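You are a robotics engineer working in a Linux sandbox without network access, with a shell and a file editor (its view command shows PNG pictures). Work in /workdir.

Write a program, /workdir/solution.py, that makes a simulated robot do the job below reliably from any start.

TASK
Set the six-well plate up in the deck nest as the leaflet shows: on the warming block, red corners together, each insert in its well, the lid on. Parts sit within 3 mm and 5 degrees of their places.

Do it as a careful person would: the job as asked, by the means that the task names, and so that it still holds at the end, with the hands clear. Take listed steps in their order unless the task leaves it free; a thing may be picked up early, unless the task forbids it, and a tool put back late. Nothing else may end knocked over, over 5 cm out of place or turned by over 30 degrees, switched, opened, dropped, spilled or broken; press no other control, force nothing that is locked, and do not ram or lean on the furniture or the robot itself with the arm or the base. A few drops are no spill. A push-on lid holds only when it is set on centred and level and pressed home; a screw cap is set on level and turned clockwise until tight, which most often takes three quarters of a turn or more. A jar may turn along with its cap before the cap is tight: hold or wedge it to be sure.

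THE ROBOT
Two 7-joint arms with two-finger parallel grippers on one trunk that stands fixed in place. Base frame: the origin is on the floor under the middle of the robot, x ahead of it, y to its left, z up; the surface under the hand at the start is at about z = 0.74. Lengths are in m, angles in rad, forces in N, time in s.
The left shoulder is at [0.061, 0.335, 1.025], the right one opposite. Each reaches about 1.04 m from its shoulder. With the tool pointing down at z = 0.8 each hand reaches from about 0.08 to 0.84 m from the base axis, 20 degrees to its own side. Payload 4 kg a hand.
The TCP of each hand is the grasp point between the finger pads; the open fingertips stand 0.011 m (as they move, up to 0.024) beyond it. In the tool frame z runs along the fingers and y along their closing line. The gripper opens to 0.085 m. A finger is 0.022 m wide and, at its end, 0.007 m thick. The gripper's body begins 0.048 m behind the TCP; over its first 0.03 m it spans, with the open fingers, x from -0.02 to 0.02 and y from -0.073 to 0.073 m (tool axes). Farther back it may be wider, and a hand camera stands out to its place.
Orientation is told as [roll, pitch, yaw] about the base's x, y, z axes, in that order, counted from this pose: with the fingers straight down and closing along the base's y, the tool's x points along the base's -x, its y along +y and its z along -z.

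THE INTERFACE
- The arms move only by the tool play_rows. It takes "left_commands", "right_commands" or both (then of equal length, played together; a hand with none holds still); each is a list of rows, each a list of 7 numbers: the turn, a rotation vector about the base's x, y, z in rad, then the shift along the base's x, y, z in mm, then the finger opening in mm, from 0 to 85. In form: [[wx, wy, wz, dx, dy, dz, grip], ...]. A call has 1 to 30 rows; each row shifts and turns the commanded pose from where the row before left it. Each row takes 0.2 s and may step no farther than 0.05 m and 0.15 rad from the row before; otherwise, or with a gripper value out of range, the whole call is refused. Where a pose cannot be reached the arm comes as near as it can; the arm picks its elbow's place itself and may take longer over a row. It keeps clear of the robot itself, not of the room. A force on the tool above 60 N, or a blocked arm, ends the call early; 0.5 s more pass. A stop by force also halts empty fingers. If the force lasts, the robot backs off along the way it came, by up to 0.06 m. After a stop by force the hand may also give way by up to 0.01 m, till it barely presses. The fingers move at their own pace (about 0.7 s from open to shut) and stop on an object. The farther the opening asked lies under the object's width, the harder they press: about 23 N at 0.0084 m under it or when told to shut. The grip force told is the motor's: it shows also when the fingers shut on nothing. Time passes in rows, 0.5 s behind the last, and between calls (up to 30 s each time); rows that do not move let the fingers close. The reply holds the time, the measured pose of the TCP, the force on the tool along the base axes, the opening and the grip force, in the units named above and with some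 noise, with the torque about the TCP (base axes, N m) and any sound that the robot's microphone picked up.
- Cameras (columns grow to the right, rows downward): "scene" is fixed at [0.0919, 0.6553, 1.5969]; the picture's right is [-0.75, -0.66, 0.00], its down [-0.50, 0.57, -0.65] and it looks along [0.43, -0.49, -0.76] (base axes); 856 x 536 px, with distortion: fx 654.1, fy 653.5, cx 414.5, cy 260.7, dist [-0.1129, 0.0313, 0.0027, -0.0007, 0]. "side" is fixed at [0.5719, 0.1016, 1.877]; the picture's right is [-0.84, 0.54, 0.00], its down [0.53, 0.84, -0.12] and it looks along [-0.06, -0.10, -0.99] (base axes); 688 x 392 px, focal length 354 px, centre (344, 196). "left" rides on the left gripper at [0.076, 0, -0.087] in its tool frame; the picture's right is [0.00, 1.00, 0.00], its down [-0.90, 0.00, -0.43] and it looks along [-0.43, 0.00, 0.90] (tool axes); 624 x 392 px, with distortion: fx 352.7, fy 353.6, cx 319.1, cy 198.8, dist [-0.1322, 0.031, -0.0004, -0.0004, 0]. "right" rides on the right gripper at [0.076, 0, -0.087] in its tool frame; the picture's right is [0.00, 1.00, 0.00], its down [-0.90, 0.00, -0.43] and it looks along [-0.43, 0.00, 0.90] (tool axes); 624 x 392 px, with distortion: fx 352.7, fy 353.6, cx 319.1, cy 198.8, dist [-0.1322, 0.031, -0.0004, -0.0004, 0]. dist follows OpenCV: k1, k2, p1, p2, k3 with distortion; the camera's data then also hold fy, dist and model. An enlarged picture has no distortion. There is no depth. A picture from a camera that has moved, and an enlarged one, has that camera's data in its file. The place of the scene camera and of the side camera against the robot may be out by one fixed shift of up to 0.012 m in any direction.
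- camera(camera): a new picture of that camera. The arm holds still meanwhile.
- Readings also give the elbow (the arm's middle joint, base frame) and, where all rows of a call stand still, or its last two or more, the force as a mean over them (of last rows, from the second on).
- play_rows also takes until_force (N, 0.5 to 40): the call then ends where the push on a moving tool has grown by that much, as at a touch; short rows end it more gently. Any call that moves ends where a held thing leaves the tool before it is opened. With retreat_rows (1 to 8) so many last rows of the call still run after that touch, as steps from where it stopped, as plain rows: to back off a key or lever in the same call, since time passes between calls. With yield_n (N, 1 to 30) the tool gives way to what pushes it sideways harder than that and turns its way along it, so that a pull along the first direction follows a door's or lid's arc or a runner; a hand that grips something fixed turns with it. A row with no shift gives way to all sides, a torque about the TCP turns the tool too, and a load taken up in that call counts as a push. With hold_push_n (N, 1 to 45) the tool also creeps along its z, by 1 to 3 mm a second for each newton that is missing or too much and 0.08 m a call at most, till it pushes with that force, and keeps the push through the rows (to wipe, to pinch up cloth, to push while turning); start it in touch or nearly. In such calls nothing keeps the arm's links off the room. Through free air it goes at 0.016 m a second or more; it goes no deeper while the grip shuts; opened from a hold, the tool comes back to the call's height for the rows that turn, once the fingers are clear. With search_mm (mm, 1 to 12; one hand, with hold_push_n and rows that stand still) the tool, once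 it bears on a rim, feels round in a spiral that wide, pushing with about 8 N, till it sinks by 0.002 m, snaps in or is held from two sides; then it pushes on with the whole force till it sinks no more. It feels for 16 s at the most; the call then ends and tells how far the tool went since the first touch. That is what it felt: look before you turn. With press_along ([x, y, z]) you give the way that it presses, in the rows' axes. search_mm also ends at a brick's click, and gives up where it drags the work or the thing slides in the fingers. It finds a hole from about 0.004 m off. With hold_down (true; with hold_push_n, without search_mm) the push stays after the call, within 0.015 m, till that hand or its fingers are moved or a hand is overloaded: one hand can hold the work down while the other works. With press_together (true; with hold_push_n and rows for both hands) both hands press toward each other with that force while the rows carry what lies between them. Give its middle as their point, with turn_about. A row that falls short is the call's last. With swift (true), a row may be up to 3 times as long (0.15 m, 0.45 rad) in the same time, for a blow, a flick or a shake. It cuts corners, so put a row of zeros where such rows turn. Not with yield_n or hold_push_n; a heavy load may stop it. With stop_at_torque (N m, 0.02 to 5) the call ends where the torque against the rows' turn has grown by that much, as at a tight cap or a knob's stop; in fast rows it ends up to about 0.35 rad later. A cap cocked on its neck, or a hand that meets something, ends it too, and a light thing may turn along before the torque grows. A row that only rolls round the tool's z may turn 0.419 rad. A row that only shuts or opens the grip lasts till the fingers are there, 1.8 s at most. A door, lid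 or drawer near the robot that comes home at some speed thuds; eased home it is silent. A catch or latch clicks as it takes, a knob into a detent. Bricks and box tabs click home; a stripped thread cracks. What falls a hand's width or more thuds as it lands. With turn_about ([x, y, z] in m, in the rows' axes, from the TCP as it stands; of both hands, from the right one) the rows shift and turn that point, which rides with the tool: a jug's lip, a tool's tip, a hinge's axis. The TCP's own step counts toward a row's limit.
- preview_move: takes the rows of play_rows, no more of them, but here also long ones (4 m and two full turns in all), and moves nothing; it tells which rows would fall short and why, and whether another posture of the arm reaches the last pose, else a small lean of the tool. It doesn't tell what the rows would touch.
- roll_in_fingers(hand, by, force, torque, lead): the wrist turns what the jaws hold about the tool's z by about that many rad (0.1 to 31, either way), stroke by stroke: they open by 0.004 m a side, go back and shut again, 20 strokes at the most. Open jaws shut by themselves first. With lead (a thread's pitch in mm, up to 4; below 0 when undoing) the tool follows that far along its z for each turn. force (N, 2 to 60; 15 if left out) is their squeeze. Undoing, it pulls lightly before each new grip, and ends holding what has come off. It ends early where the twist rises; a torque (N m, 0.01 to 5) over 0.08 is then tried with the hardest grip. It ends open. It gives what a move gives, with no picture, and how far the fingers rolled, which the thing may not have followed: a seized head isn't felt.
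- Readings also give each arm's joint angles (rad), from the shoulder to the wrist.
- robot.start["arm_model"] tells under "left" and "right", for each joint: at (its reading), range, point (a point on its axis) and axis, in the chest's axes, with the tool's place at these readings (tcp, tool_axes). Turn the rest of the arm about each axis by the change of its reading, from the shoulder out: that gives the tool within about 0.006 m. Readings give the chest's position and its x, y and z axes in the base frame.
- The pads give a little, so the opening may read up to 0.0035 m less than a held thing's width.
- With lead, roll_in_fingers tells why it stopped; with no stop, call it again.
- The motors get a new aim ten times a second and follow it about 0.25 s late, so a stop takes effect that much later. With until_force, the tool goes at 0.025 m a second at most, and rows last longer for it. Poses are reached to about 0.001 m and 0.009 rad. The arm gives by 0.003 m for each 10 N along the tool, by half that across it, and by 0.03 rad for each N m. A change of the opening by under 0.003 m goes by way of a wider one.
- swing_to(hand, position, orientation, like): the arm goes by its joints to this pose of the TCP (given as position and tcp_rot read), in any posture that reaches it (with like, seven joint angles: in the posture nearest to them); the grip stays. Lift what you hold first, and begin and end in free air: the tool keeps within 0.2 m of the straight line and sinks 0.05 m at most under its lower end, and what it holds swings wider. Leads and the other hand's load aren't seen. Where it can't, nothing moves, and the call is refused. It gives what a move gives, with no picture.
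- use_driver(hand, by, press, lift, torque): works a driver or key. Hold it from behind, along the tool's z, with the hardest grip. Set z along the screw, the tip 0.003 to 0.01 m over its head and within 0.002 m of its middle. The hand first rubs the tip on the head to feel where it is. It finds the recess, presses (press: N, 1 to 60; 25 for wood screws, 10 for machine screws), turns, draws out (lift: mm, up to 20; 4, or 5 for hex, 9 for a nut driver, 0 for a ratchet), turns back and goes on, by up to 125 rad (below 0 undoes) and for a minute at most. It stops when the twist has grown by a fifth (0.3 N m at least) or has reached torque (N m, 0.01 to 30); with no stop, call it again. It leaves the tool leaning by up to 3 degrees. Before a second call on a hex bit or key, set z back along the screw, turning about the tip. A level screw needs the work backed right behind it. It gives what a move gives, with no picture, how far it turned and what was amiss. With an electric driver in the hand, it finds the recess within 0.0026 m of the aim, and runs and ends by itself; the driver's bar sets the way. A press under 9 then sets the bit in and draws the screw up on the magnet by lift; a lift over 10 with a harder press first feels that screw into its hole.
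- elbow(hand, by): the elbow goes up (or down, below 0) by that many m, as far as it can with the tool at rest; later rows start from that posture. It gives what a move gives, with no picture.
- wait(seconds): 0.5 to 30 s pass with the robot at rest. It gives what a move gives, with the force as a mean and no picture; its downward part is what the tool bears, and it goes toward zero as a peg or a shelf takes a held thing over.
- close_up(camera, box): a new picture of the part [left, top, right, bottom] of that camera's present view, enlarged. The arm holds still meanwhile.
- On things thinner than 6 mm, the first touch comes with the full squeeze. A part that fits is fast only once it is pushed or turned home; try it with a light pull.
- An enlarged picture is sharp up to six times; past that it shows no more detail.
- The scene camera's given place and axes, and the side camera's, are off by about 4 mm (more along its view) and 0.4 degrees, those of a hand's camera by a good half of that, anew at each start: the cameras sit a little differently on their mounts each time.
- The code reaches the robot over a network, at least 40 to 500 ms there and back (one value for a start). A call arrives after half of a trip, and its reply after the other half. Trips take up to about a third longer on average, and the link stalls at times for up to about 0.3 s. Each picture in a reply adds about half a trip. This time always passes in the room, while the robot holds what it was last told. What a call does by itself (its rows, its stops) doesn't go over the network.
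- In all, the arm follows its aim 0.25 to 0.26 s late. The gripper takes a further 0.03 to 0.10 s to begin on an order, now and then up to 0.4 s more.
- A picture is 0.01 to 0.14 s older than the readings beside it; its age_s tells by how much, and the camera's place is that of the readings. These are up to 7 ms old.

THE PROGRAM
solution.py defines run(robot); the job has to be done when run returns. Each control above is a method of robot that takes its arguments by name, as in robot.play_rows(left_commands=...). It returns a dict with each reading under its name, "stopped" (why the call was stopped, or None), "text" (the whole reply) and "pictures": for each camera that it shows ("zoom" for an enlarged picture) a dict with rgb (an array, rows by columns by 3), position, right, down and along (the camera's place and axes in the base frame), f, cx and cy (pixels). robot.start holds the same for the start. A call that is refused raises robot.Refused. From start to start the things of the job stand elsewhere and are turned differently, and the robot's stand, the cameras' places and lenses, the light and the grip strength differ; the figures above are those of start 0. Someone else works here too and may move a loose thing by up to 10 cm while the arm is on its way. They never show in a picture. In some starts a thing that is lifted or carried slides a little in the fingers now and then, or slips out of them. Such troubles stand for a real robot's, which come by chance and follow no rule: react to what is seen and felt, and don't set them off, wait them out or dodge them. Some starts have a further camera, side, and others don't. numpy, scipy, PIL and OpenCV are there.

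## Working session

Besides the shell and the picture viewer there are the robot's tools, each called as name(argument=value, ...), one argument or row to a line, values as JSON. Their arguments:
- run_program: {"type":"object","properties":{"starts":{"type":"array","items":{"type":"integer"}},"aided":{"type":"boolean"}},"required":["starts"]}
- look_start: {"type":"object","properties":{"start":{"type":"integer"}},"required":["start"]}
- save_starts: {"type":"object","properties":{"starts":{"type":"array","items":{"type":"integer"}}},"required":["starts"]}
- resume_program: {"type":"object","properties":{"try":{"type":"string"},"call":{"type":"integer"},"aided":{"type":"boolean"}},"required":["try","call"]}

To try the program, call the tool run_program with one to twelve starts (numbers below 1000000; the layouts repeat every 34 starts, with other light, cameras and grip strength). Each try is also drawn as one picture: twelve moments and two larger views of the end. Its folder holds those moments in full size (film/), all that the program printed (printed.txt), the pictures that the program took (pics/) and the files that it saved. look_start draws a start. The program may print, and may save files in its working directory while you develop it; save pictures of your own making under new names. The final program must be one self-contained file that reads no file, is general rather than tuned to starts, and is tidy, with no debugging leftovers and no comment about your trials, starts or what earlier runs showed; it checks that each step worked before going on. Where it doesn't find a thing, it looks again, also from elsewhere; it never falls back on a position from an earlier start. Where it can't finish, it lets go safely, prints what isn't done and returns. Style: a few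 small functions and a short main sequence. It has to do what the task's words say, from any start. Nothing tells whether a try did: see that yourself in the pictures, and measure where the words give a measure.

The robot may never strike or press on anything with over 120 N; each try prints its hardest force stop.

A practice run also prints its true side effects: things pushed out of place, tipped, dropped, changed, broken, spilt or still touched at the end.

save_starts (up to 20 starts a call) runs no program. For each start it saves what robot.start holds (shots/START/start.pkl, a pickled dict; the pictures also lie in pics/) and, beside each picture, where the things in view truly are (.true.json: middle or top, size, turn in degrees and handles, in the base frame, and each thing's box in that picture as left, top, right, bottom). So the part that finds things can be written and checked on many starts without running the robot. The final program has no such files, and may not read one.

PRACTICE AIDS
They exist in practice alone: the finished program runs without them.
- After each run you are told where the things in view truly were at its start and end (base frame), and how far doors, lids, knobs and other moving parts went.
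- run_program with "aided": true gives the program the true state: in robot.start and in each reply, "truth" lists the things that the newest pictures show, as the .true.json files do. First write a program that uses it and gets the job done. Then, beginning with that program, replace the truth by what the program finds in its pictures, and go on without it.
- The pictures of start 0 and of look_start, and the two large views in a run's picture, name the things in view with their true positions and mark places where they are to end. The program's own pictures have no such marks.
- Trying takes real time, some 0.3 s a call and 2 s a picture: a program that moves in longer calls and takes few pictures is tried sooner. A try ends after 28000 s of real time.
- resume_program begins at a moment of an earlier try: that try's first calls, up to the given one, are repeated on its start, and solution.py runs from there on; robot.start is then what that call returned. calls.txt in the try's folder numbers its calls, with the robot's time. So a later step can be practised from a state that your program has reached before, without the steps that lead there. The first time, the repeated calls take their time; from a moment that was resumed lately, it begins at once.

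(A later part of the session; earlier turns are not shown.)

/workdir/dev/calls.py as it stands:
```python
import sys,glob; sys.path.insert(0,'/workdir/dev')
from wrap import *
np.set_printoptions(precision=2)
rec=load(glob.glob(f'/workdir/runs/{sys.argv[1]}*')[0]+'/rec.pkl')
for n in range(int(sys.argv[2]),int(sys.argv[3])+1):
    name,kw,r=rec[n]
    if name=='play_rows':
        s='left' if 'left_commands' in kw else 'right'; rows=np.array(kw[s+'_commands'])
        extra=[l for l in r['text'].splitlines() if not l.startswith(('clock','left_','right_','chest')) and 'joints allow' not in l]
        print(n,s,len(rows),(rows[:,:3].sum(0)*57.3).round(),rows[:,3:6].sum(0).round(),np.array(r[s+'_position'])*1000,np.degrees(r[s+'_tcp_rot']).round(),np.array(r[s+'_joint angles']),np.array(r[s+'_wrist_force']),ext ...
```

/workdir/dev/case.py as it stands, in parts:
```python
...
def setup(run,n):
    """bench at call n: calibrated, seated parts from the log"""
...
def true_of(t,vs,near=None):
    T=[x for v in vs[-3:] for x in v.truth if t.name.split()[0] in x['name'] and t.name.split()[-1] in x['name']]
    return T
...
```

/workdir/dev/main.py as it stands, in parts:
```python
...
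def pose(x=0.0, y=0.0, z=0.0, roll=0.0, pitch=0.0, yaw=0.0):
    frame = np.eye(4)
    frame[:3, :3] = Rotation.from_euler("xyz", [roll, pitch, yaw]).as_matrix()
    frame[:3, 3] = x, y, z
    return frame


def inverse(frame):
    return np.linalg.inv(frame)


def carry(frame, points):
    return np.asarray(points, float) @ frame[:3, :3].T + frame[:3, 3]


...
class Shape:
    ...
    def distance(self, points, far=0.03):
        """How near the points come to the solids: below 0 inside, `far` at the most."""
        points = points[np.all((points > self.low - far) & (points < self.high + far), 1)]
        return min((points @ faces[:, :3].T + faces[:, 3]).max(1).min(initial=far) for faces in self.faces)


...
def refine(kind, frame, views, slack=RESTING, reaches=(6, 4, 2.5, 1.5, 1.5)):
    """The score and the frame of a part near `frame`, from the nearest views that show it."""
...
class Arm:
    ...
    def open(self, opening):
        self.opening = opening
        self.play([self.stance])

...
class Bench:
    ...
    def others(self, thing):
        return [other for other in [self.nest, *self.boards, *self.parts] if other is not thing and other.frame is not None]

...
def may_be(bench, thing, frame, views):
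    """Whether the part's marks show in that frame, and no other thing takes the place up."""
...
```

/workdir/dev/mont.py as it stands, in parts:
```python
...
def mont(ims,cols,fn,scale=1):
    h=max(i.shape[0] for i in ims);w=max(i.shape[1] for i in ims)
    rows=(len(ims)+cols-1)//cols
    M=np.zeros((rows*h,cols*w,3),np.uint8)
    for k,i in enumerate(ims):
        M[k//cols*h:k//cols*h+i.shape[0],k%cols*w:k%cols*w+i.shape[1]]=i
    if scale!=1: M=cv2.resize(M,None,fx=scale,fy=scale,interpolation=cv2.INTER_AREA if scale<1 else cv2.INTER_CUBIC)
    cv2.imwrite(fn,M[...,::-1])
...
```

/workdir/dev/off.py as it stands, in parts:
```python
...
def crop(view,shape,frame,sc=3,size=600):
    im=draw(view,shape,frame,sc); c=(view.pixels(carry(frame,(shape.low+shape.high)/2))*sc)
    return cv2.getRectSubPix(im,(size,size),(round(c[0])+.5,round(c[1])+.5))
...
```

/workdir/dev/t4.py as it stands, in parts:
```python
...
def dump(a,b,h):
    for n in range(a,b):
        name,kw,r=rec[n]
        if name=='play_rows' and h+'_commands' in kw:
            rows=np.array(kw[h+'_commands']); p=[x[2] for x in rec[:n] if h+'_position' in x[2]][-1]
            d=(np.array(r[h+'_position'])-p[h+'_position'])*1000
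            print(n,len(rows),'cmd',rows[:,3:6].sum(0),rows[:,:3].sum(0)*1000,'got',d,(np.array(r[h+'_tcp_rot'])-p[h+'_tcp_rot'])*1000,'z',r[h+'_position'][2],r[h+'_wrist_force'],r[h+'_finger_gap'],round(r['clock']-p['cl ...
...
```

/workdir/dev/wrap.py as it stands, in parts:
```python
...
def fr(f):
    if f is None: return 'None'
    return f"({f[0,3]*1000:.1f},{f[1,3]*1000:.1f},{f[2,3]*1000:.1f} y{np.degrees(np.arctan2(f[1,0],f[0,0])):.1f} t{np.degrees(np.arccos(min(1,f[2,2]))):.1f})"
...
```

```bash
cd /workdir/dev && python calls.py 025_start44 425 436 | cut -c1-420; sed -n '/^\[419/,/^\[455/p' ../runs/025_start44/log.txt | cut -c1-200; cat > v.py <<'EOF'
from case import *
b,t,vs=setup('025_start44',555); print(true_of(t,vs)[:1])
mont([v.raw for v in vs[-3:]],2,'a.png')
EOF
python v.py
```

```text
425 right 1 [ 0.00 -0.00  0.00] [-1.00  1.00  0.00] [700.00  12.50 823.10] [  0.00  17.00 -87.00] [ 0.64  1.26  1.04  0.69  1.87 -1.49 -1.56] [0.30 0.50 1.10] []
426 right 1 [0.00 0.00 0.00] [ 1.00 -1.00  0.00] [701.70  10.50 823.10] [  0.00  17.00 -88.00] [ 0.63  1.26  1.04  0.68  1.87 -1.50 -1.56] [0.10 0.50 0.20] []
427 right 1 [0.00 0.00 0.00] [-0.00  1.00  0.00] [701.70  10.60 823.10] [  0.00  17.00 -88.00] [ 0.63  1.26  1.04  0.68  1.87 -1.50 -1.56] [ 0.00 -0.30 -0.20] []
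428 right 10 [0.00 0.00 0.00] [  0.00   0.00 -39.00] [701.10  10.60 785.10] [  0.00  17.00 -88.00] [ 0.64  1.31  1.03  0.72  1.85 -1.44 -1.52] [ 0.20  0.00 -0.70] []
429 right 1 [0.00 0.00 0.00] [0.00 0.00 0.00] [701.10  10.70 785.20] [  0.00  17.00 -88.00] [ 0.64  1.31  1.03  0.72  1.85 -1.44 -1.52] [ 0.10 -0.30  0.40] []
430 right 7 [0.00 0.00 0.00] [ 0.00  0.00 58.00] [702.70  10.10 843.90] [  0.00  17.00 -88.00] [ 0.62  1.24  1.04  0.65  1.88 -1.53 -1.59] [ 0.20  0.50 -0.10] []
431 right 30 [-12.00   4.00 -80.00] [-81.00   8.00  50.00] [619.60  18.10 891.90] [   1.00    7.00 -168.00] [ 1.03  1.17  1.38  1.00  2.02 -1.52 -2.98] [ 0.10 -0.20 -0.40] []
432 right 22 [ -2.00 -11.00 -57.00] [-56.00   5.00  12.00] [609.90  21.10 892.30] [   2.00    8.00 -175.00] [ 1.07  1.41  1.92  1.04  1.56 -1.82 -3.06] [-0.10 -0.30  0.00] ['right hand out of reach, approached as far as the arm can: row 3 (row 3: joint 7 at its end (1 is at the shoulder); short by 0.002 m and 0.087 rad)']
433 right 5 [0.00 0.00 0.00] [ 0.00  0.00 40.00] [608.30  21.20 908.10] [   2.00    8.00 -175.00] [ 1.08  1.34  1.84  1.02  1.66 -1.77 -3.06] [ 0.40 -0.70 -0.10] ['right hand out of reach, approached as far as the arm can: row 3 (row 3: joint 7 at its end (1 is at the shoulder); short by 0.011 m and 0.0 rad)']
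434 right 29 [11.00 -5.00 74.00] [ -74.00 -103.00  -83.00] [535.80 -81.50 825.00] [   0.00   17.00 -100.00] [ 1.06  1.31  1.60  1.72  1.57 -1.70 -1.11] [-0.20  0.20  0.20] []
435 right 30 [0.00 0.00 0.00] [  0.00   0.00 -45.00] [535.90 -82.30 785.30] [   0.00   17.00 -100.00] [ 1.06  1.37  1.56  1.74  1.50 -1.66 -1.08] [ 0.60 -1.00  0.00] ["stopped in row 28 (right hand): the force on the tool changed by as much as was asked; the commanded pose now lies on the row's line, as far along as the tool got"]
436 right 1 [0.00 0.00 0.00] [0.00 0.00 0.00] [536.00 -82.20 785.30] [   0.00   17.00 -100.00] [ 1.06  1.37  1.56  1.74  1.50 -1.66 -1.08] [ 0.30  0.60 -0.40] []
[419 242]   search 3 4 10 0.81 0.81 (701.3,12.6,740.3 y1.1 t0.3) err[ 0.2 -0.4  0.2] t0
[419 242] found green insert (701.2,12.6,740.3 y1.7 t0.0) err[ 0.2 -0.4  0.2] t0
[419 263] PLAN green insert (701.2,12.6,740.3 y1.7 t0.0) right cost 2.19 0.75 28.5 [701.2  10.8 784.0  17.2   0.5 -88.2] -> (578.8,31.7,801.0 y-89.9 t0.0)
[423 263]   measure green insert 0.76 (701.3,12.9,740.3 y2.2 t0.0) d [0.1 0.3 0.0] err[ 0.3 -0.1  0.2] t0
[432 263] PRINT Trying again: the right arm was stopped on its way.
[435 264]   sink 4 touch [ 1.3 -0.2  0.4 -0.3 -0.1  0.3] [0.6, -1.0, 0.0] [0.01, -0.03, 0.0]
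[438 264]   let go [ 537.6  -85.1  838.5   16.6   -3.4 -100.9]
[448 265]   measure green insert 0.7 (441.3,38.5,740.0 y10.2 t0.0) d [-1.7  2.7  0.0] err[-0.7  0.5 -0.1] t0
[448 266]   measure lid 0.51 (630.4,-147.7,740.0 y26.5 t0.0) d [-0.4 -0.3  0.0] err[-0.6  0.3 -0.1] t0
[448 266]   lost []
[448 279]   search 3 4 1 0.73 0.73 (535.9,-80.2,740.5 y-0.7 t0.3) err[-0.1 -0.2  0.4] t0
[455 289]   search 2 4 10 0.82 0.82 (536.1,-80.2,740.1 y-177.2 t0.3) err[ 0.1 -0.2  0.0] t0
[{'name': 'deep lid', 'centre': [0.525, -0.051, 0.798], 'size': [0.129, 0.087, 0.047], 'yaw': 86.0, 'tilt': 37, 'foot_top_z': [0.74, 0.855]}]
```

View /workdir/dev/a.png

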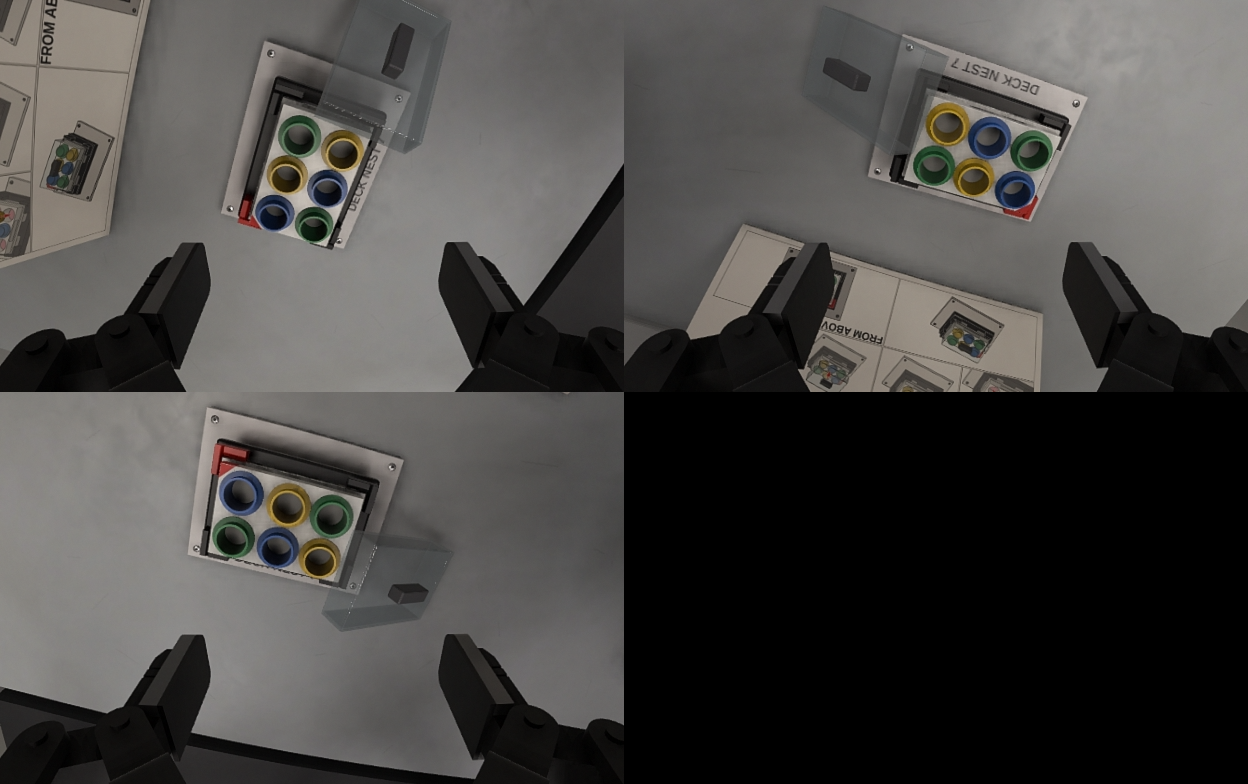

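```bash
cd /workdir/dev && python calls.py 025_start44 280 425 | awk '{print}' | python -c "
import sys,re
for l in sys.stdin:
    q=re.findall(r'\[([^\]]*)\]',l); j=[float(x) for x in q[4].split()]
    if ' right ' in l and (abs(j[4])>1.0 or j[5]<.3): print(l[:175].rstrip())
" | head -24; sed -n '/^\[543/,/^\[640/p' ../runs/025_start44/log.txt | cut -c1-170; cat > v.py <<'EOF'
from case import *
b,t,vs=setup('025_start44',555); V=vs[-3:]
c=np.array([.525,-.051,.798])
out=[]
for side in np.arange(4)*np.pi/4:
  for yaw in np.arange(0,2*np.pi,.2):
    R=pose(yaw=yaw)@pose(pitch=.65)@pose(yaw=side); F=pose(*c)@R@pose(*-LID.shape.middle)
    out.append((*refine(LID,F,V,FALLEN,(9,6,4,2.5,1.5,1.5)),side,yaw))
out.sort(key=lambda x:-x[0])
for o in out[:4]: print(round(o[0],2),fr(o[1]),o[2:],may_be(b,t,o[1],V),[round(x.kind.shape.distance(carry(inverse(x.frame)@o[1],LID.shape.points))*1000,1) for x in b.others(t)])
pickle.dump(out[0][1],open('F.pkl','wb'))
mont([crop(v,LID.shape,out[0][1],3,600) for v in V],3,'a.png')
EOF
python v.py
```

```text
300 right 11 [0.00 0.00 0.00] [ -3.00  -4.00 -41.00] [320.10 -40.80 770.10] [ -8.00 -35.00 -26.00] [ 1.00  0.87 -0.40  1.93  1.03  1.06  0.48] [ 0.60 -0.60 -0.30] []
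301 right 1 [0.00 0.00 0.00] [0.00 0.00 0.00] [320.30 -40.80 770.50] [ -8.00 -35.00 -26.00] [ 1.00  0.87 -0.40  1.93  1.03  1.06  0.48] [-0.80  0.20  0.70] []
303 right 30 [ 62.00  16.00 -39.00] [ 48.00  -2.00 -15.00] [367.60 -41.90 813.00] [ 16.00  20.00 -78.00] [ 0.73  0.51  0.18  2.33  1.27 -0.31 -0.18] [ 0.40 -0.40 -0.80] []
304 right 14 [ 17.00  14.00 -14.00] [15.00 -1.00 -5.00] [382.80 -42.80 808.90] [   0.00   37.00 -100.00] [ 0.43  0.63  0.12  2.32  1.33 -0.65 -0.33] [ 0.30 -1.20  0.30] []
305 right 30 [0.00 0.00 0.00] [  0.00   0.00 -45.00] [382.90 -41.90 767.30] [   0.00   37.00 -100.00] [ 0.45  0.77  0.15  2.33  1.17 -0.72 -0.14] [-0.10  0.30  0.50] ["stopped
306 right 1 [0.00 0.00 0.00] [0.00 0.00 0.00] [383.30 -42.80 767.20] [   0.00   37.00 -100.00] [ 0.45  0.77  0.15  2.33  1.17 -0.72 -0.14] [-0.90 -0.10 -0.60] []
307 right 5 [0.00 0.00 0.00] [ 0.00  0.00 12.00] [383.10 -42.20 778.90] [   0.00   37.00 -100.00] [ 0.44  0.73  0.14  2.33  1.21 -0.70 -0.19] [-1.20  0.10  0.10] []
308 right 2 [0.00 0.00 0.00] [ 0.00  0.00 40.00] [383.10 -42.30 819.10] [   0.00   37.00 -100.00] [ 0.41  0.60  0.10  2.32  1.38 -0.63 -0.39] [ 0.10 -0.80  0.70] []
309 right 5 [0.00 0.00 0.00] [ 0.00  0.00 40.00] [383.70 -41.60 859.30] [   0.00   37.00 -100.00] [ 0.40  0.48  0.08  2.29  1.59 -0.60 -0.64] [0.40 0.00 0.10] []
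310 right 16 [-36.00  10.00  -9.00] [  7.00  27.00 162.00] [ 389.70  -15.10 1021.60] [  -0.00   -0.00 -109.00] [ 1.11  0.40  0.53  1.48  2.93 -1.32 -2.47] [1.50 0.80 0.20] []
313 right 18 [ 0.00 -1.00 92.00] [-22.00 -10.00   0.00] [ 366.70  -25.70 1021.40] [  0.00   0.00 -18.00] [ 0.94  0.32  0.23  1.56  3.07 -1.26 -1.01] [ 0.60 -0.50 -0.60] []
316 right 30 [  -0.00    0.00 -167.00] [33.00 -9.00  0.00] [ 400.90  -34.80 1021.50] [  0.00   0.00 175.00] [ 1.50  0.94  1.80  1.52  2.21 -1.79 -3.06] [ 0.80 -0.90  0.30] []
317 right 5 [ -0.00   0.00 -10.00] [ 2.00 -1.00  0.00] [ 402.80  -38.40 1020.30] [ -0.00   0.00 166.00] [ 1.41  1.16  2.08  1.53  2.01 -2.05 -3.06] [ 0.80 -0.40  0.70] []
320 right 7 [-0.00  0.00 -1.00] [ -32.00   10.00 -112.00] [ 402.80  -38.30 1020.50] [ -0.00   0.00 166.00] [ 1.41  1.16  2.08  1.52  2.01 -2.05 -3.06] [-0.60  0.20  0.50] ['ri
321 right 21 [-0.00 -0.00 85.00] [ -23.00   -7.00 -112.00] [380.00 -43.70 907.90] [   0.00   -0.00 -109.00] [ 1.56  0.94  1.55  1.80  2.19 -1.42 -1.71] [0.10 0.00 0.20] []
324 right 19 [ 0.00  0.00 92.00] [18.00  7.00  1.00] [398.60 -36.10 909.60] [ -0.00   0.00 -17.00] [ 1.43  0.72  1.18  1.73  2.43 -1.20 -0.35] [ 0.30  0.00 -0.20] []
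327 right 22 [ -0.00  -0.00 -63.00] [  41.00 -454.00  121.00] [ 440.00 -490.10 1029.90] [  0.00   0.00 -80.00] [ 0.48  0.54  1.42  1.62  2.60 -1.45 -0.41] [-0.10 -0.80 -0.10]
355 right 22 [-0.00  0.00  1.00] [ -35.00  380.00 -208.00] [ 405.00 -111.40  821.00] [  0.00  -0.00 -79.00] [ 1.36  0.99  1.37  1.98  2.07 -1.19 -0.92] [ 0.50 -0.30  0.60] []
358 right 1 [ 0.00 -0.00 -2.00] [-0.00  1.00  0.00] [ 405.10 -108.70  821.30] [  0.00  -0.00 -80.00] [ 1.37  0.99  1.38  1.97  2.06 -1.20 -0.95] [ 0.00 -1.10 -0.30] []
359 right 1 [0.00 0.00 0.00] [-0.00 -1.00  0.00] [ 405.80 -109.80  821.30] [  0.00  -0.00 -80.00] [ 1.37  0.99  1.38  1.97  2.06 -1.20 -0.95] [-0.60  0.50  0.50] []
360 right 1 [0.00 0.00 0.00] [-1.00 -0.00  0.00] [ 404.40 -110.80  821.20] [  0.00  -0.00 -80.00] [ 1.37  0.99  1.38  1.98  2.06 -1.19 -0.94] [ 0.30 -0.10 -0.20] []
361 right 1 [0.00 0.00 0.00] [1.00 1.00 0.00] [ 404.30 -110.80  821.20] [  0.00  -0.00 -80.00] [ 1.37  0.99  1.38  1.98  2.06 -1.19 -0.94] [ 0.40  0.80 -0.10] []
362 right 1 [0.00 0.00 0.00] [1.00 1.00 0.00] [ 405.60 -110.00  821.50] [  0.00  -0.00 -80.00] [ 1.37  0.99  1.38  1.97  2.07 -1.20 -0.95] [-0.40  0.40 -0.10] []
363 right 10 [0.00 0.00 0.00] [ -0.00  -0.00 -40.00] [ 406.30 -109.40  781.10] [  0.00  -0.00 -80.00] [ 1.33  1.06  1.30  2.00  1.97 -1.15 -0.90] [-0.60 -0.60  0.10] []
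[543 321] PRINT Trying again: the lid slipped out of the fingers.
[554 322]   lost []
[554 323]   search 3 1 1 0 0.0 None 
[554 373]   search 3 13 10 0.38 0.38 (559.1,71.2,799.0 y-89.7 t1.4) err[ 34.6 122.1  24.8] t37
[563 389]   search 3 13 10 0.28 0.0 None 
[582 389]   lost []
[582 395]   search 6 1 1 0.34 0.34 (603.6,-446.0,748.0 y3.9 t4.1) err[  77.2 -394.2  -26.2] t37
[589 408]   search 2 13 10 0.28 0.0 None 
[589 465]   search 6 13 10 0.49 0.49 (551.5,93.3,828.9 y-90.7 t12.6) err[ 27.8 139.2  54.2] t37
[599 477]   search 3 13 10 0.33 0.33 (561.1,61.8,804.7 y88.8 t9.5) err[ 39.1 110.2  30.2] t37
[624 478]   lost []
[624 483]   search 8 1 1 0.37 0.37 (603.2,-447.4,749.2 y-178.5 t3.3) err[  78.5 -397.8  -25.0] t37
[630 494]   search 2 13 10 0.32 0.32 (632.8,-463.8,781.5 y2.0 t12.9) err[ 107.8 -418.1    6.7] t37
[630 561]   search 8 13 10 0.5 0.49 (563.6,75.0,765.5 y-90.2 t2.5) err[ 38.2 127.0  -8.6] t37
[640 580]   search 3 13 10 0.25 0.0 None 
0.56 (525.7,-37.5,778.9 y-93.6 t36.4) (np.float64(0.0), np.float64(4.800000000000001)) True [np.float64(14.3), np.float64(10.6), np.float64(-0.1), np.float64(30.0), np.float64(30.0), np.float64(30.0), np.float64(-0.3), np.float64(2.6), np.float64(30.0)]
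0.56 (525.7,-37.5,778.9 y-93.6 t36.4) (np.float64(0.0), np.float64(4.6000000000000005)) True [np.float64(14.3), np.float64(10.6), np.float64(-0.1), np.float64(30.0), np.float64(30.0), np.float64(30.0), np.float64(-0.3), np.float64(2.6), np.float64(30.0)]
0.54 (525.8,-36.8,779.3 y-93.8 t37.5) (np.float64(0.0), np.float64(4.4)) True [np.float64(14.2), np.float64(11.3), np.float64(0.8), np.float64(30.0), np.float64(30.0), np.float64(30.0), np.float64(1.1), np.float64(2.7), np.float64(30.0)]
0.21 (539.7,-41.9,776.9 y-86.8 t39.9) (np.float64(0.7853981633974483), np.float64(3.8000000000000003)) True [np.float64(-3.5), np.float64(1.8), np.float64(-5.7), np.float64(30.0), np.float64(30.0), np.float64(30.0), np.float64(2.1), np.float64(6.5), np.float64(30.0)]
```

View /workdir/dev/a.png

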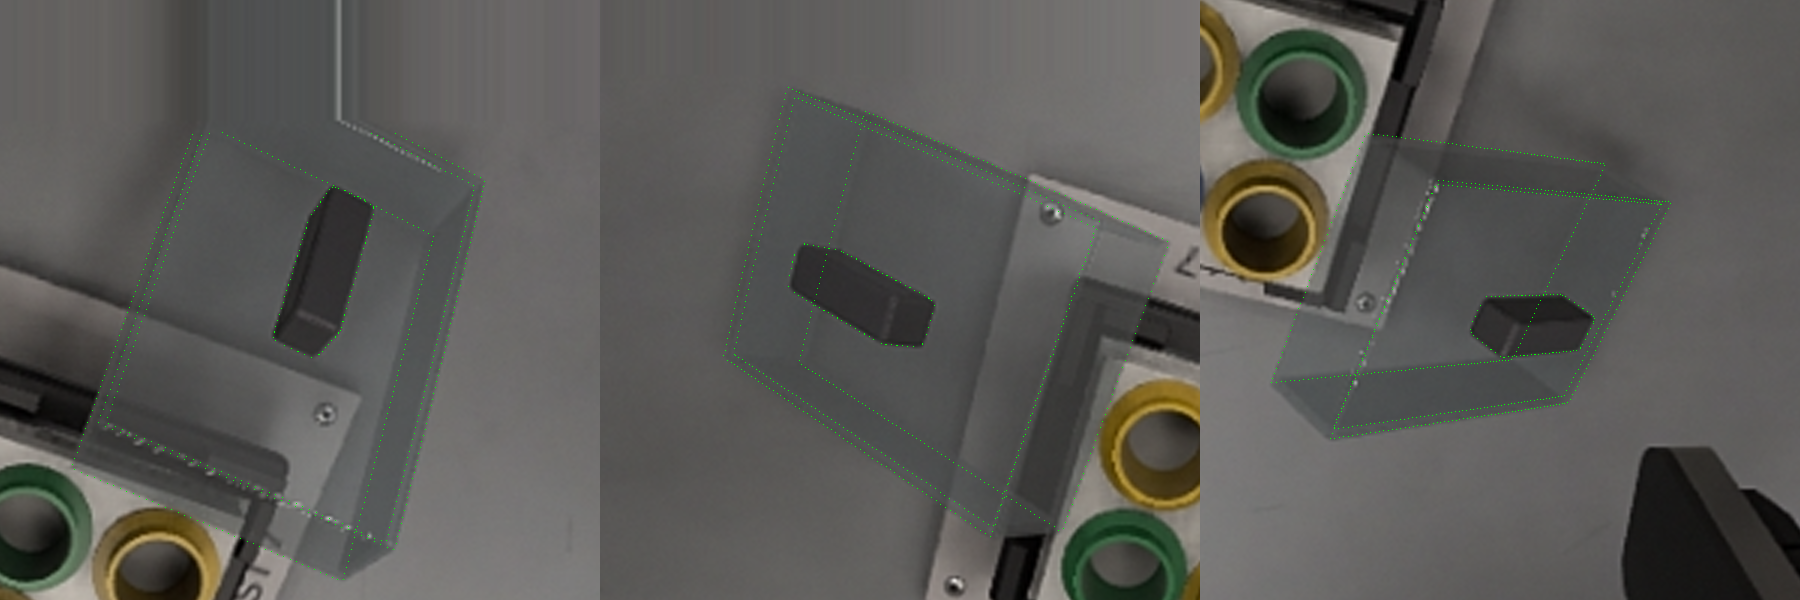

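```bash
cd /workdir; ls; wc dev/main.py; sed -n 1,420p dev/main.py
```

```text
dev
pics
runs
shots
solution.py
start0
 1160  6951 55770 dev/main.py
"""Sets the six-well plate up in the deck nest: warming block, plate, six inserts, lid.

Parts are found by fitting their edge models to pictures from the hand cameras.
Models are given in mm, and frames are 4 x 4 matrices in m. A stance is a hand's [x, y, z, roll, pitch, yaw], with the
yaw taken first, so that roll and pitch tell how it leans in the base frame.
"""
import itertools
from contextlib import suppress
from dataclasses import dataclass, field
from functools import lru_cache

import cv2
import numpy as np
from scipy.ndimage import gaussian_filter, maximum_filter
from scipy.spatial import ConvexHull
from scipy.spatial.transform import Rotation

MM = 0.001


class Trouble(Exception):
    """A step did not work."""


# ---------------------------------------------------------------- geometry

def pose(x=0.0, y=0.0, z=0.0, roll=0.0, pitch=0.0, yaw=0.0):
    frame = np.eye(4)
    frame[:3, :3] = Rotation.from_euler("xyz", [roll, pitch, yaw]).as_matrix()
    frame[:3, 3] = x, y, z
    return frame


def inverse(frame):
    return np.linalg.inv(frame)


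def carry(frame, points):
    return np.asarray(points, float) @ frame[:3, :3].T + frame[:3, 3]


def unit(vectors):
    return vectors / (np.linalg.norm(vectors, axis=-1, keepdims=True) + 1e-12)


def apart(first, second):
    return np.linalg.norm(first[:3, 3] - second[:3, 3])


def tilt_of(frame):
    return np.arccos(np.clip(frame[2, 2], -1, 1))


def raised(stance, height):
    return stance + [0, 0, height, 0, 0, 0]


def box(xs, ys, zs, fillet=0.0):
    corners = np.array(list(itertools.product(xs, ys, zs)), float)
    if not fillet:
        return corners
    ways = unit(np.array([w for w in itertools.product((0, 1, 2), repeat=3) if max(w) == 2], float))
    signs = np.sign(corners - corners.mean(0))
    return (corners[:, None] + signs[:, None] * fillet * (ways - 1)).reshape(-1, 3)


def ring(radius, z, x=0.0, y=0.0, sides=32):
    angles = np.linspace(0, 2 * np.pi, sides + 1)
    return np.c_[x + radius * np.cos(angles), y + radius * np.sin(angles), np.full(sides + 1, z)]


def outline(quarter, z, fillet=0.5):
    """A closed line that is symmetric about x and y, from the corners in its first quarter."""
    half = quarter + [(x, -y) for x, y in quarter[::-1]]
    corners = np.array([(x, y, z) for x, y in half + [(-x, -y) for x, y in half]], float)
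    before, after = (fillet * unit(np.roll(corners, shift, 0) - corners) for shift in (1, -1))
    line = (corners[:, None] + np.stack([before, 0.3 * (before + after), after], 1)).reshape(-1, 3)
    return np.r_[line, line[:1]]


def mirrored(points, signs=((1, 1), (-1, 1), (1, -1), (-1, -1))):
    return [np.array(points, float) * [x, y, 1] for x, y in signs]


class Shape:
    """Convex solids and lines, with points spread along their edges. Undrawn solids have no such points."""

    def __init__(self, solids, lines=(), undrawn=(), step=2.0, opaque=True):
        self.opaque = opaque
        hulls = [ConvexHull(np.array(points) * MM) for points in [*solids, *undrawn]]
        self.faces = [np.unique(hull.equations.round(7), axis=0) for hull in hulls]
        self.corners = np.concatenate([hull.points[hull.vertices] for hull in hulls])
        self.low, self.high = self.corners.min(0), self.corners.max(0)
        self.middle = (self.low + self.high) / 2
        edges = [[a * MM, b * MM, np.zeros(3), np.zeros(3)] for line in lines for a, b in zip(line, line[1:])]
        for hull in hulls[:len(solids)]:
            for i, j in ((i, j) for i, row in enumerate(hull.neighbors) for j in row if i < j):
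                if hull.equations[i, :3] @ hull.equations[j, :3] < 0.9999:
                    ends = hull.points[np.intersect1d(hull.simplices[i], hull.simplices[j])]
                    edges.append([*ends, hull.equations[i, :3], hull.equations[j, :3]])
        edges = np.array(edges)
        ends = np.cumsum(np.linalg.norm(edges[:, 1] - edges[:, 0], axis=1))
        along = np.arange(step * MM / 2, ends[-1], step * MM)
        index = np.searchsorted(ends, along)
        first, last, self.left, self.right = edges[index].transpose(1, 0, 2)
        self.tangents = unit(last - first)
        self.points = last - self.tangents * (ends[index] - along)[:, None]
        self.sharp = np.sum(self.left * self.right, 1) < 0.3

    def leaning(self, tilt, side=0.0):
        """Its frame when it is tilted toward one side, touches z = 0 and has its middle over the origin."""
        turn = pose(pitch=tilt) @ pose(yaw=side)
        return pose(*-carry(turn, self.middle)[:2], -carry(turn, self.corners)[:, 2].min()) @ turn

    def hides(self, points, eye):
        hidden = np.zeros(len(points), bool)
        for faces in self.faces:
            start = points @ faces[:, :3].T + faces[:, 3] + 0.05 * MM
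            rate = (eye - points) @ faces[:, :3].T + 1e-12
            enter = np.where(rate < 0, -start / rate, 0).max(1)
            leave = np.where(rate > 0, -start / rate, 1).min(1)
            hidden |= np.maximum(enter, 0) < np.minimum(leave, 1)
        return hidden

    def seen_from(self, eye):
        """The indices of the edge points that show as an edge from the eye."""
        left, right = (np.sum(normals * (eye - self.points), 1) >= 0 for normals in (self.left, self.right))
        index = np.flatnonzero((left != right) | (left & self.sharp))
        return index[~self.hides(self.points[index], eye)] if self.opaque else index

    def distance(self, points, far=0.03):
        """How near the points come to the solids: below 0 inside, `far` at the most."""
        points = points[np.all((points > self.low - far) & (points < self.high + far), 1)]
        return min((points @ faces[:, :3].T + faces[:, 3]).max(1).min(initial=far) for faces in self.faces)


# ---------------------------------------------------------------- the hand

FINGERS_DOWN = pose(pitch=np.pi)
CAMERA_MOUNT = pose(0.0755, 0, -0.0868, pitch=-0.445) @ pose(yaw=np.pi / 2)
UPPER_ARM, FOREARM, ELBOW_OFFSET = 0.421, 0.314, 0.084
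WRIST_BACK, WRIST_FOLD, WRIST_REACH, WRIST_ACROSS = 0.3095, 0.26, 0.72, 0.505
WRIST_BEND, MOST_LEAN = 1.95, 0.82
LIFT, HOVER, ENTRY = 0.058, 0.04, 0.019


def tool_frame(stance):
    return pose(*stance[:5]) @ pose(yaw=stance[5]) @ FINGERS_DOWN


def backed_off(stance, height):
    """The stance that much higher, along the steepest way that keeps the pads in their planes."""
    closing = tool_frame(stance)[:3, 1]
    return raised(stance, height) - np.r_[closing[:2] * closing[2] / (1 - closing[2] ** 2) * height, 0, 0, 0, 0]


def wrist_range(height):
    """How near and how far from the shoulder's upright axis the wrist may be, at that height over the shoulder."""
    upper_arm_upright = ELBOW_OFFSET + np.sqrt(max(FOREARM ** 2 - (UPPER_ARM - height) ** 2, 0))
    folded, stretched = (np.sqrt(max(span ** 2 - height ** 2, 0)) for span in (WRIST_FOLD, WRIST_REACH))
    return max(upper_arm_upright, folded), stretched


def fingertip(gap):
    """How far the fingertips stand beyond the TCP (mm)."""
    return np.sqrt(57.0 ** 2 - (gap / 2 - 6) ** 2) - 32.9


def finger_solids(gap):
    half, tip = gap / 2, fingertip(gap)
    pad = box((-11, 11), (half, half + 7), (tip - 38, tip))
    back = np.r_[box((-7, 7), (half + 5, half + 11), [tip - 10]), box((-8, 8), (half + 5, half + 15), [tip - 40])]
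    knuckle = np.r_[box((-19, 19), (half + 3, half + 19), (tip - 38, tip - 50)), box((-19, 19), (6, 20), [-85])]
    link = np.r_[box((-14, 14), (half + 5, half + 31), (tip - 48, tip - 64)),
                 box((-14, 14), (20, half * 0.45 + 55), (-92, -78))]
    return [side for part in (pad, back, knuckle, link) for side in mirrored(part, ((1, 1), (1, -1)))]


@lru_cache(maxsize=None)
def hand_points(gap):
    wrist = np.r_[ring(48, -80, sides=12), ring(48, -330, sides=12)]
    camera = np.r_[box((45, 108), (-22, 22), (-72, -110)), box((45, 100), (-48, 48), (-150, -210))]
    plug = box((-68, -40), (-22, 22), (-85, -140))
    return np.r_[Shape(finger_solids(gap), step=5).points, Shape([wrist, camera, plug], step=12).points]


# ---------------------------------------------------------------- the parts

@dataclass(eq=False)
class Grip:
    frame: np.ndarray
    cost: float
    width: float
    wide: float
    loose: float
    rest: np.ndarray = field(default_factory=pose)


@dataclass(eq=False)
class Kind:
    shape: Shape
    turns: int = 1
    grips: list = field(default_factory=list)
    marks: np.ndarray = None
    attitudes: list = field(default_factory=lambda: [(0, 0), *itertools.product((0.2, 0.4, 0.65), np.arange(4) * np.pi / 4)])


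@dataclass(eq=False)
class Thing:
    name: str
    kind: Kind
    tint: str = None
    base: "Thing" = None
    offset: np.ndarray = None
    frame: np.ndarray = None
    lost: bool = False
    seated: bool = False

    @property
    def seat(self):
        return self.base.frame @ self.offset


def grips(width, height, wide, loose, yaws=(0,), tilts=(0, 0.15, 0.3, 0.45, 0.6), cost=0.0):
    """Grips across `width` with the fingertips `height` above the part's foot; `wide` and `loose` are the
    openings to come and to leave with. A tilted pad takes the part nearer to its lower corner."""
    found = []
    for yaw, tilt in itertools.product(yaws, sorted({sign * tilt for tilt in tilts for sign in (1, -1)})):
        aside = np.clip(18 * tilt, -6, 6)
        touch = pose(z=(height + (11 - abs(aside)) * np.sin(abs(tilt))) * MM, pitch=tilt, yaw=yaw)
        found.append(Grip(touch @ pose(-aside * MM, 0, fingertip(width) * MM) @ FINGERS_DOWN,
                          cost + 2.5 * abs(tilt), width, wide, loose))
    return found


WELLS = [(39.12 * column, 19.56 * row) for row in (1, -1) for column in (-1, 0, 1)]
WELL_TINTS = ["blue", "yellow", "green", "green", "blue", "yellow"]
TINTS = {"red": (1, 0.51, 0.5), "blue": (0.4, 0.57, 1), "yellow": (1, 0.78, 0.1), "green": (0.5, 1, 0.63)}
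DECK_TOP, BLOCK_TOP, SKIRT_TOP, INSERT_FOOT = 46.0, 10.0, 6.0, 5.0

NEST = Kind(
    Shape([box((-99.7, 99.7), (-77.7, 77.7), (0, 7.4)), box((-75.8, 75.8), (-54.8, 54.8), (32.2, DECK_TOP), 3),
           *mirrored(np.r_[box((64.5, 72.5), (26.1, 51.4), (DECK_TOP, 58.5)), box((68, 72.5), (26.1, 51.4), [61])]),
           *mirrored(np.r_[box((45.1, 64.5), (43.5, 51.4), (DECK_TOP, 58.5)), box((45.1, 64.5), (47, 51.4), [61])])],
          undrawn=[box((-60, 60), (-40, 40), (0, 40))], step=2.5),
    marks=np.array([(-69, 31, 61), (-69, 39, 61), (-69, 47, 61), (-59, 48, 61), (-51, 48, 61)]))
BLOCK = Kind(
    Shape([], [outline([(20.2, 24.8), (20.2, 42.5), (63.7, 42.5)], z, 3.5) for z in (0, 9.6)],
          [box((-63.7, 63.7), (-24.8, 24.8), (0, 9.6)), *mirrored(box((20.2, 63.7), (-42.5, 42.5), (0, 9.6)))[:2]]),
    2, grips(50, 3, 66, 58, tilts=(0, 0.15, 0.3)))
PLATE = Kind(
    Shape([box((-64, 64), (-42.75, 42.75), (0, SKIRT_TOP)), box((-61.5, 61.5), (-40.25, 40.25), (SKIRT_TOP, 19.8))],
          [ring(17.5, 19.8, *well) for well in WELLS], step=2.5),
    1, grips(80.5, 7.5, 85, 85, (0, np.pi), (0, 0.15, 0.3)), np.array([(-59, 38, 20), (-56, 38, 20), (-59, 35, 20)]))
INSERT = Kind(
    Shape([np.r_[ring(13.1, 0), ring(16.5, 15)], np.r_[ring(18.8, 15), ring(18.8, 16.5)],
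           np.r_[ring(14.5, 16.5), ring(14.5, 25.8)]], [ring(12.65, 25.8), ring(11.2, 0)], step=1.5),
    24, grips(28.5, 18, 44, 34), ring(16.5, 16.5, sides=12), [(tilt, 0) for tilt in (0, 1.25, 2.0, np.pi)])
LID = Kind(
    Shape([box((-22, 22), (-7, 7), (31, 47.7), 2.4)] * 4,
          [outline([(64.5, 43.3)], 0), outline([(64.3, 43.1)], 31), outline([(62.3, 41.1)], 29)],
          [box((-64.5, 64.5), (-43.5, 43.5), (0, 31))], opaque=False),
    2, grips(14, 34, 36, 26) + grips(44, 34, 62, 54, [np.pi / 2], cost=0.6))
LEAFLET = Kind(
    Shape([], [np.array([(-210, 42, 75), (-210, 0, 2), (210, 0, 2), (210, 42, 75)]),
               np.array([(-202, 42, 75), (-202, 4, 9), (202, 4, 9), (202, 42, 75)]), np.array([(0, 4, 9), (0, 42, 75)])],
          [np.r_[box((-212, 212), (-2, 200), [0]), box((-225, 225), (135, 200), [278])]], step=4, opaque=False))


def turning_grips(tilt):
    """Grips from all round on a fallen insert's flange, collar or cup, or over its ends, to set it down at that tilt."""
    holds = [(pose(z=height * MM, pitch=way) @ pose(side * np.clip(25 * np.sin(way), -7.5, 7.5) * MM), width, way, cost)
             for height, width, side, cost in ((15.8, 37.6, 0, 0), (23, 28.5, -1, 0.6), (6, 29, 1, 0.9))
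             for way in np.arange(-3.15, 3.2, 0.1) if side * np.cos(way) < 0.05]
    holds += [(pose(z=12.9 * MM, pitch=np.pi / 2) @ pose(z=-2 * MM, pitch=lean, yaw=yaw), 25.8, np.pi / 2, 1.2 + abs(lean))
              for yaw in (np.pi / 2, -np.pi / 2) for lean in (0, 0.25, -0.25)]
    return [Grip(touch @ pose(z=(fingertip(width) - 4) * MM) @ FINGERS_DOWN, cost, width, width + 9, width + 6,
                 INSERT.shape.leaning(-tilt * np.sign(way)))
            for touch, width, way, cost in holds if abs(abs(way) - tilt) < MOST_LEAN]


TURNOVERS = [turning_grips(tilt) for tilt in (0, 1.25, 2.0, np.pi)]


# ---------------------------------------------------------------- seeing

class View:
    """A hand camera's picture. It follows later corrections of that camera's mount."""

    def __init__(self, arm, picture):
        self.arm, self.tool = arm, tool_frame(arm.stance)
        self.focal = np.array([picture["f"], picture.get("fy", picture["f"])])
        self.centre = np.array([picture["cx"], picture["cy"]])
        self.dist = np.array(picture.get("dist", np.zeros(5)), float)
        self.rgb = cv2.GaussianBlur(picture["rgb"].astype(np.float32), (0, 0), 0.7)
        free = np.ones(self.rgb.shape[:2], np.uint8)
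        for solid in finger_solids(arm.gap):
            corners = self.project(carry(inverse(arm.mount), solid * MM))
            cv2.fillConvexPoly(free, cv2.convexHull(corners.astype(np.int32)), 0)
        self.free = cv2.erode(free, np.ones((9, 9)), borderValue=0)
        self.white = np.median(self.rgb[self.free > 0], 0)

    @property
    def frame(self):
        return self.tool @ self.arm.mount

    def project(self, points):
        depth = np.maximum(points[..., 2], 1e-4)
        x, y = points[..., 0] / depth, points[..., 1] / depth
        k1, k2, p1, p2, k3 = self.dist.tolist()
        r2 = np.minimum(x * x + y * y, 2.5)
        gain = 1 + r2 * (k1 + r2 * (k2 + r2 * k3))
        u = x * gain + 2 * p1 * x * y + p2 * (r2 + 2 * x * x)
        v = y * gain + 2 * p2 * x * y + p1 * (r2 + 2 * y * y)
        return np.stack([u, v], -1) * self.focal + self.centre

    def pixels(self, points):
        return self.project(carry(inverse(self.frame), points))

    def sample(self, pixels):
        return cv2.remap(self.rgb, pixels.astype(np.float32), None, cv2.INTER_CUBIC, borderMode=cv2.BORDER_REPLICATE)

    def shows(self, pixels):
        column, row = np.moveaxis(np.clip(pixels, 0, np.array(self.free.shape[::-1]) - 1).astype(int), -1, 0)
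        return self.free[row, column] > 0

    def match(self, shape, frame, reach):
        """Pairs the shape's visible edge points with picture edges up to `reach` pixels away."""
        local = inverse(self.frame) @ frame
        index = shape.seen_from(inverse(local)[:3, 3])
        index = index[self.shows(self.project(carry(local, shape.points[index])))]
        points = shape.points[index]
        if not len(points):
            return points, np.zeros((0, 2)), np.zeros((0, 2)), np.zeros(0)
        pixels = self.project(carry(local, points))
        along = unit(self.project(carry(local, points + 1e-4 * shape.tangents[index])) - pixels)
        across = along[:, ::-1] * [1, -1]
        offsets = np.arange(-reach - 1, reach + 1.1, 0.5)
        line = pixels[:, None] + offsets[:, None] * across[:, None]
        profile = np.mean([self.sample(line + k * along[:, None]) for k in (-2, -1, 0, 1, 2)], 0)
        slope = np.linalg.norm(profile[:, 2:] - profile[:, :-2], axis=2)
        before, middle, after = slope[:, :-2], slope[:, 1:-1], slope[:, 2:]
        strength = np.where((middle >= before) & (middle > after), middle ** 2 / (middle ** 2 + 4.0 ** 2), 0)
        best = np.argmax(strength * middle ** 0.3 * np.exp(-(offsets[2:-2] / reach) ** 2), 1)
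        before, middle, after, strength = (a[np.arange(len(best)), best] for a in (before, middle, after, strength))
        shift = offsets[2:-2][best] + np.clip(0.25 * (after - before) / (2 * middle - before - after + 1e-9), -0.3, 0.3)
        return points, pixels + shift[:, None] * across, across, strength


def fit(shape, views, place, slack, reaches):
    """Draws the shape onto the pictures' edges. place(change, view) is its frame, and slack tells how far each
    number of change may plausibly go. Returns the share of its edges that were found, and the change."""
    slack = np.asarray(slack, float)
    change = np.zeros(len(slack))
    for reach in reaches:
        matches = [view.match(shape, place(change, view), reach) for view in views]
        strength = np.concatenate([match[3] for match in matches])

        def misses(change):
            return np.concatenate([np.sum((view.pixels(carry(place(change, view), points)) - pixels) * across, 1)
                                   for view, (points, pixels, across, _) in zip(views, matches)])

        miss = misses(change)
        slopes = np.array([(misses(change + step) - miss) * 1e3 for step in np.diag(slack) * 1e-3]).T
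        step = np.zeros(len(slack))
        for _ in range(6):
            weight = strength / (1 + ((miss + slopes @ step) / (0.3 * reach)) ** 2) ** 2 / (0.5 * reach) ** 2
            normal = slopes.T * weight @ slopes + np.eye(len(slack))
            step = -np.linalg.solve(normal, slopes.T * weight @ miss + change / slack)
        change += step * slack
    miss = misses(change)
    return np.sum(strength * np.exp(-(miss / 0.8) ** 2)) / max(len(miss), 60), change


GOOD, LIKELY, SURE = 0.3, 0.38, 0.48
RESTING = (8 * MM, 8 * MM, 1e-6, 1e-6, 1e-6, 0.1)
LEVEL = (5 * MM, 5 * MM, 5 * MM, 1e-6, 1e-6, 0.05)
FREE = (5 * MM, 5 * MM, 5 * MM, 0.05, 0.05, 0.05)
FALLEN = (8 * MM, 8 * MM, 10 * MM, 0.3, 0.3, 0.3)


def showing(kind, frame, views):
    return [view for view in views if view.shows(view.pixels(carry(frame, kind.shape.points))).mean() > 0.5]


def refine(kind, frame, views, slack=RESTING, reaches=(6, 4, 2.5, 1.5, 1.5)):
    """The score and the frame of a part near `frame`, from the nearest views that show it."""
    views = sorted(showing(kind, frame, views), key=lambda view: apart(view.frame, frame))[:4]
    if not views:
        return 0.0, frame
    middle = pose(*carry(frame, kind.shape.middle))

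    def place(change, _):
        return middle @ pose(*change) @ inverse(middle) @ frame

    score, change = fit(kind.shape, views, place, slack, reaches)
    return score, place(change, None)


def has_tint(thing, frame, views):
    """Whether the part's coloured marks show where that frame has them."""
    if not thing.tint:
        return True
    wanted, hits = np.array(TINTS[thing.tint]), []
    for view in views:
        pixels = view.pixels(carry(frame, thing.kind.marks * MM))
        colours = (view.sample(pixels[None])[0] / view.white)[view.shows(pixels)]
        alike = unit(colours - colours.mean(1, keepdims=True)) @ unit(wanted - wanted.mean())
        hits += list((alike > 0.9) & (np.ptp(colours, axis=1) > 0.5 * np.ptp(wanted) * colours.max(1)))
    return sum(hits) > 0.4 * len(hits)


CELL, LAYER = 2 * MM, 3 * MM
END_FOR_END = pose(), pose(yaw=np.pi)


def grid_over(area):
    (x0, x1), (y0, y1) = area
    return np.stack(np.meshgrid(np.arange(x0, x1, CELL), np.arange(y0, y1, CELL), [0.0], indexing="ij"), -1)[:, :, 0]
```

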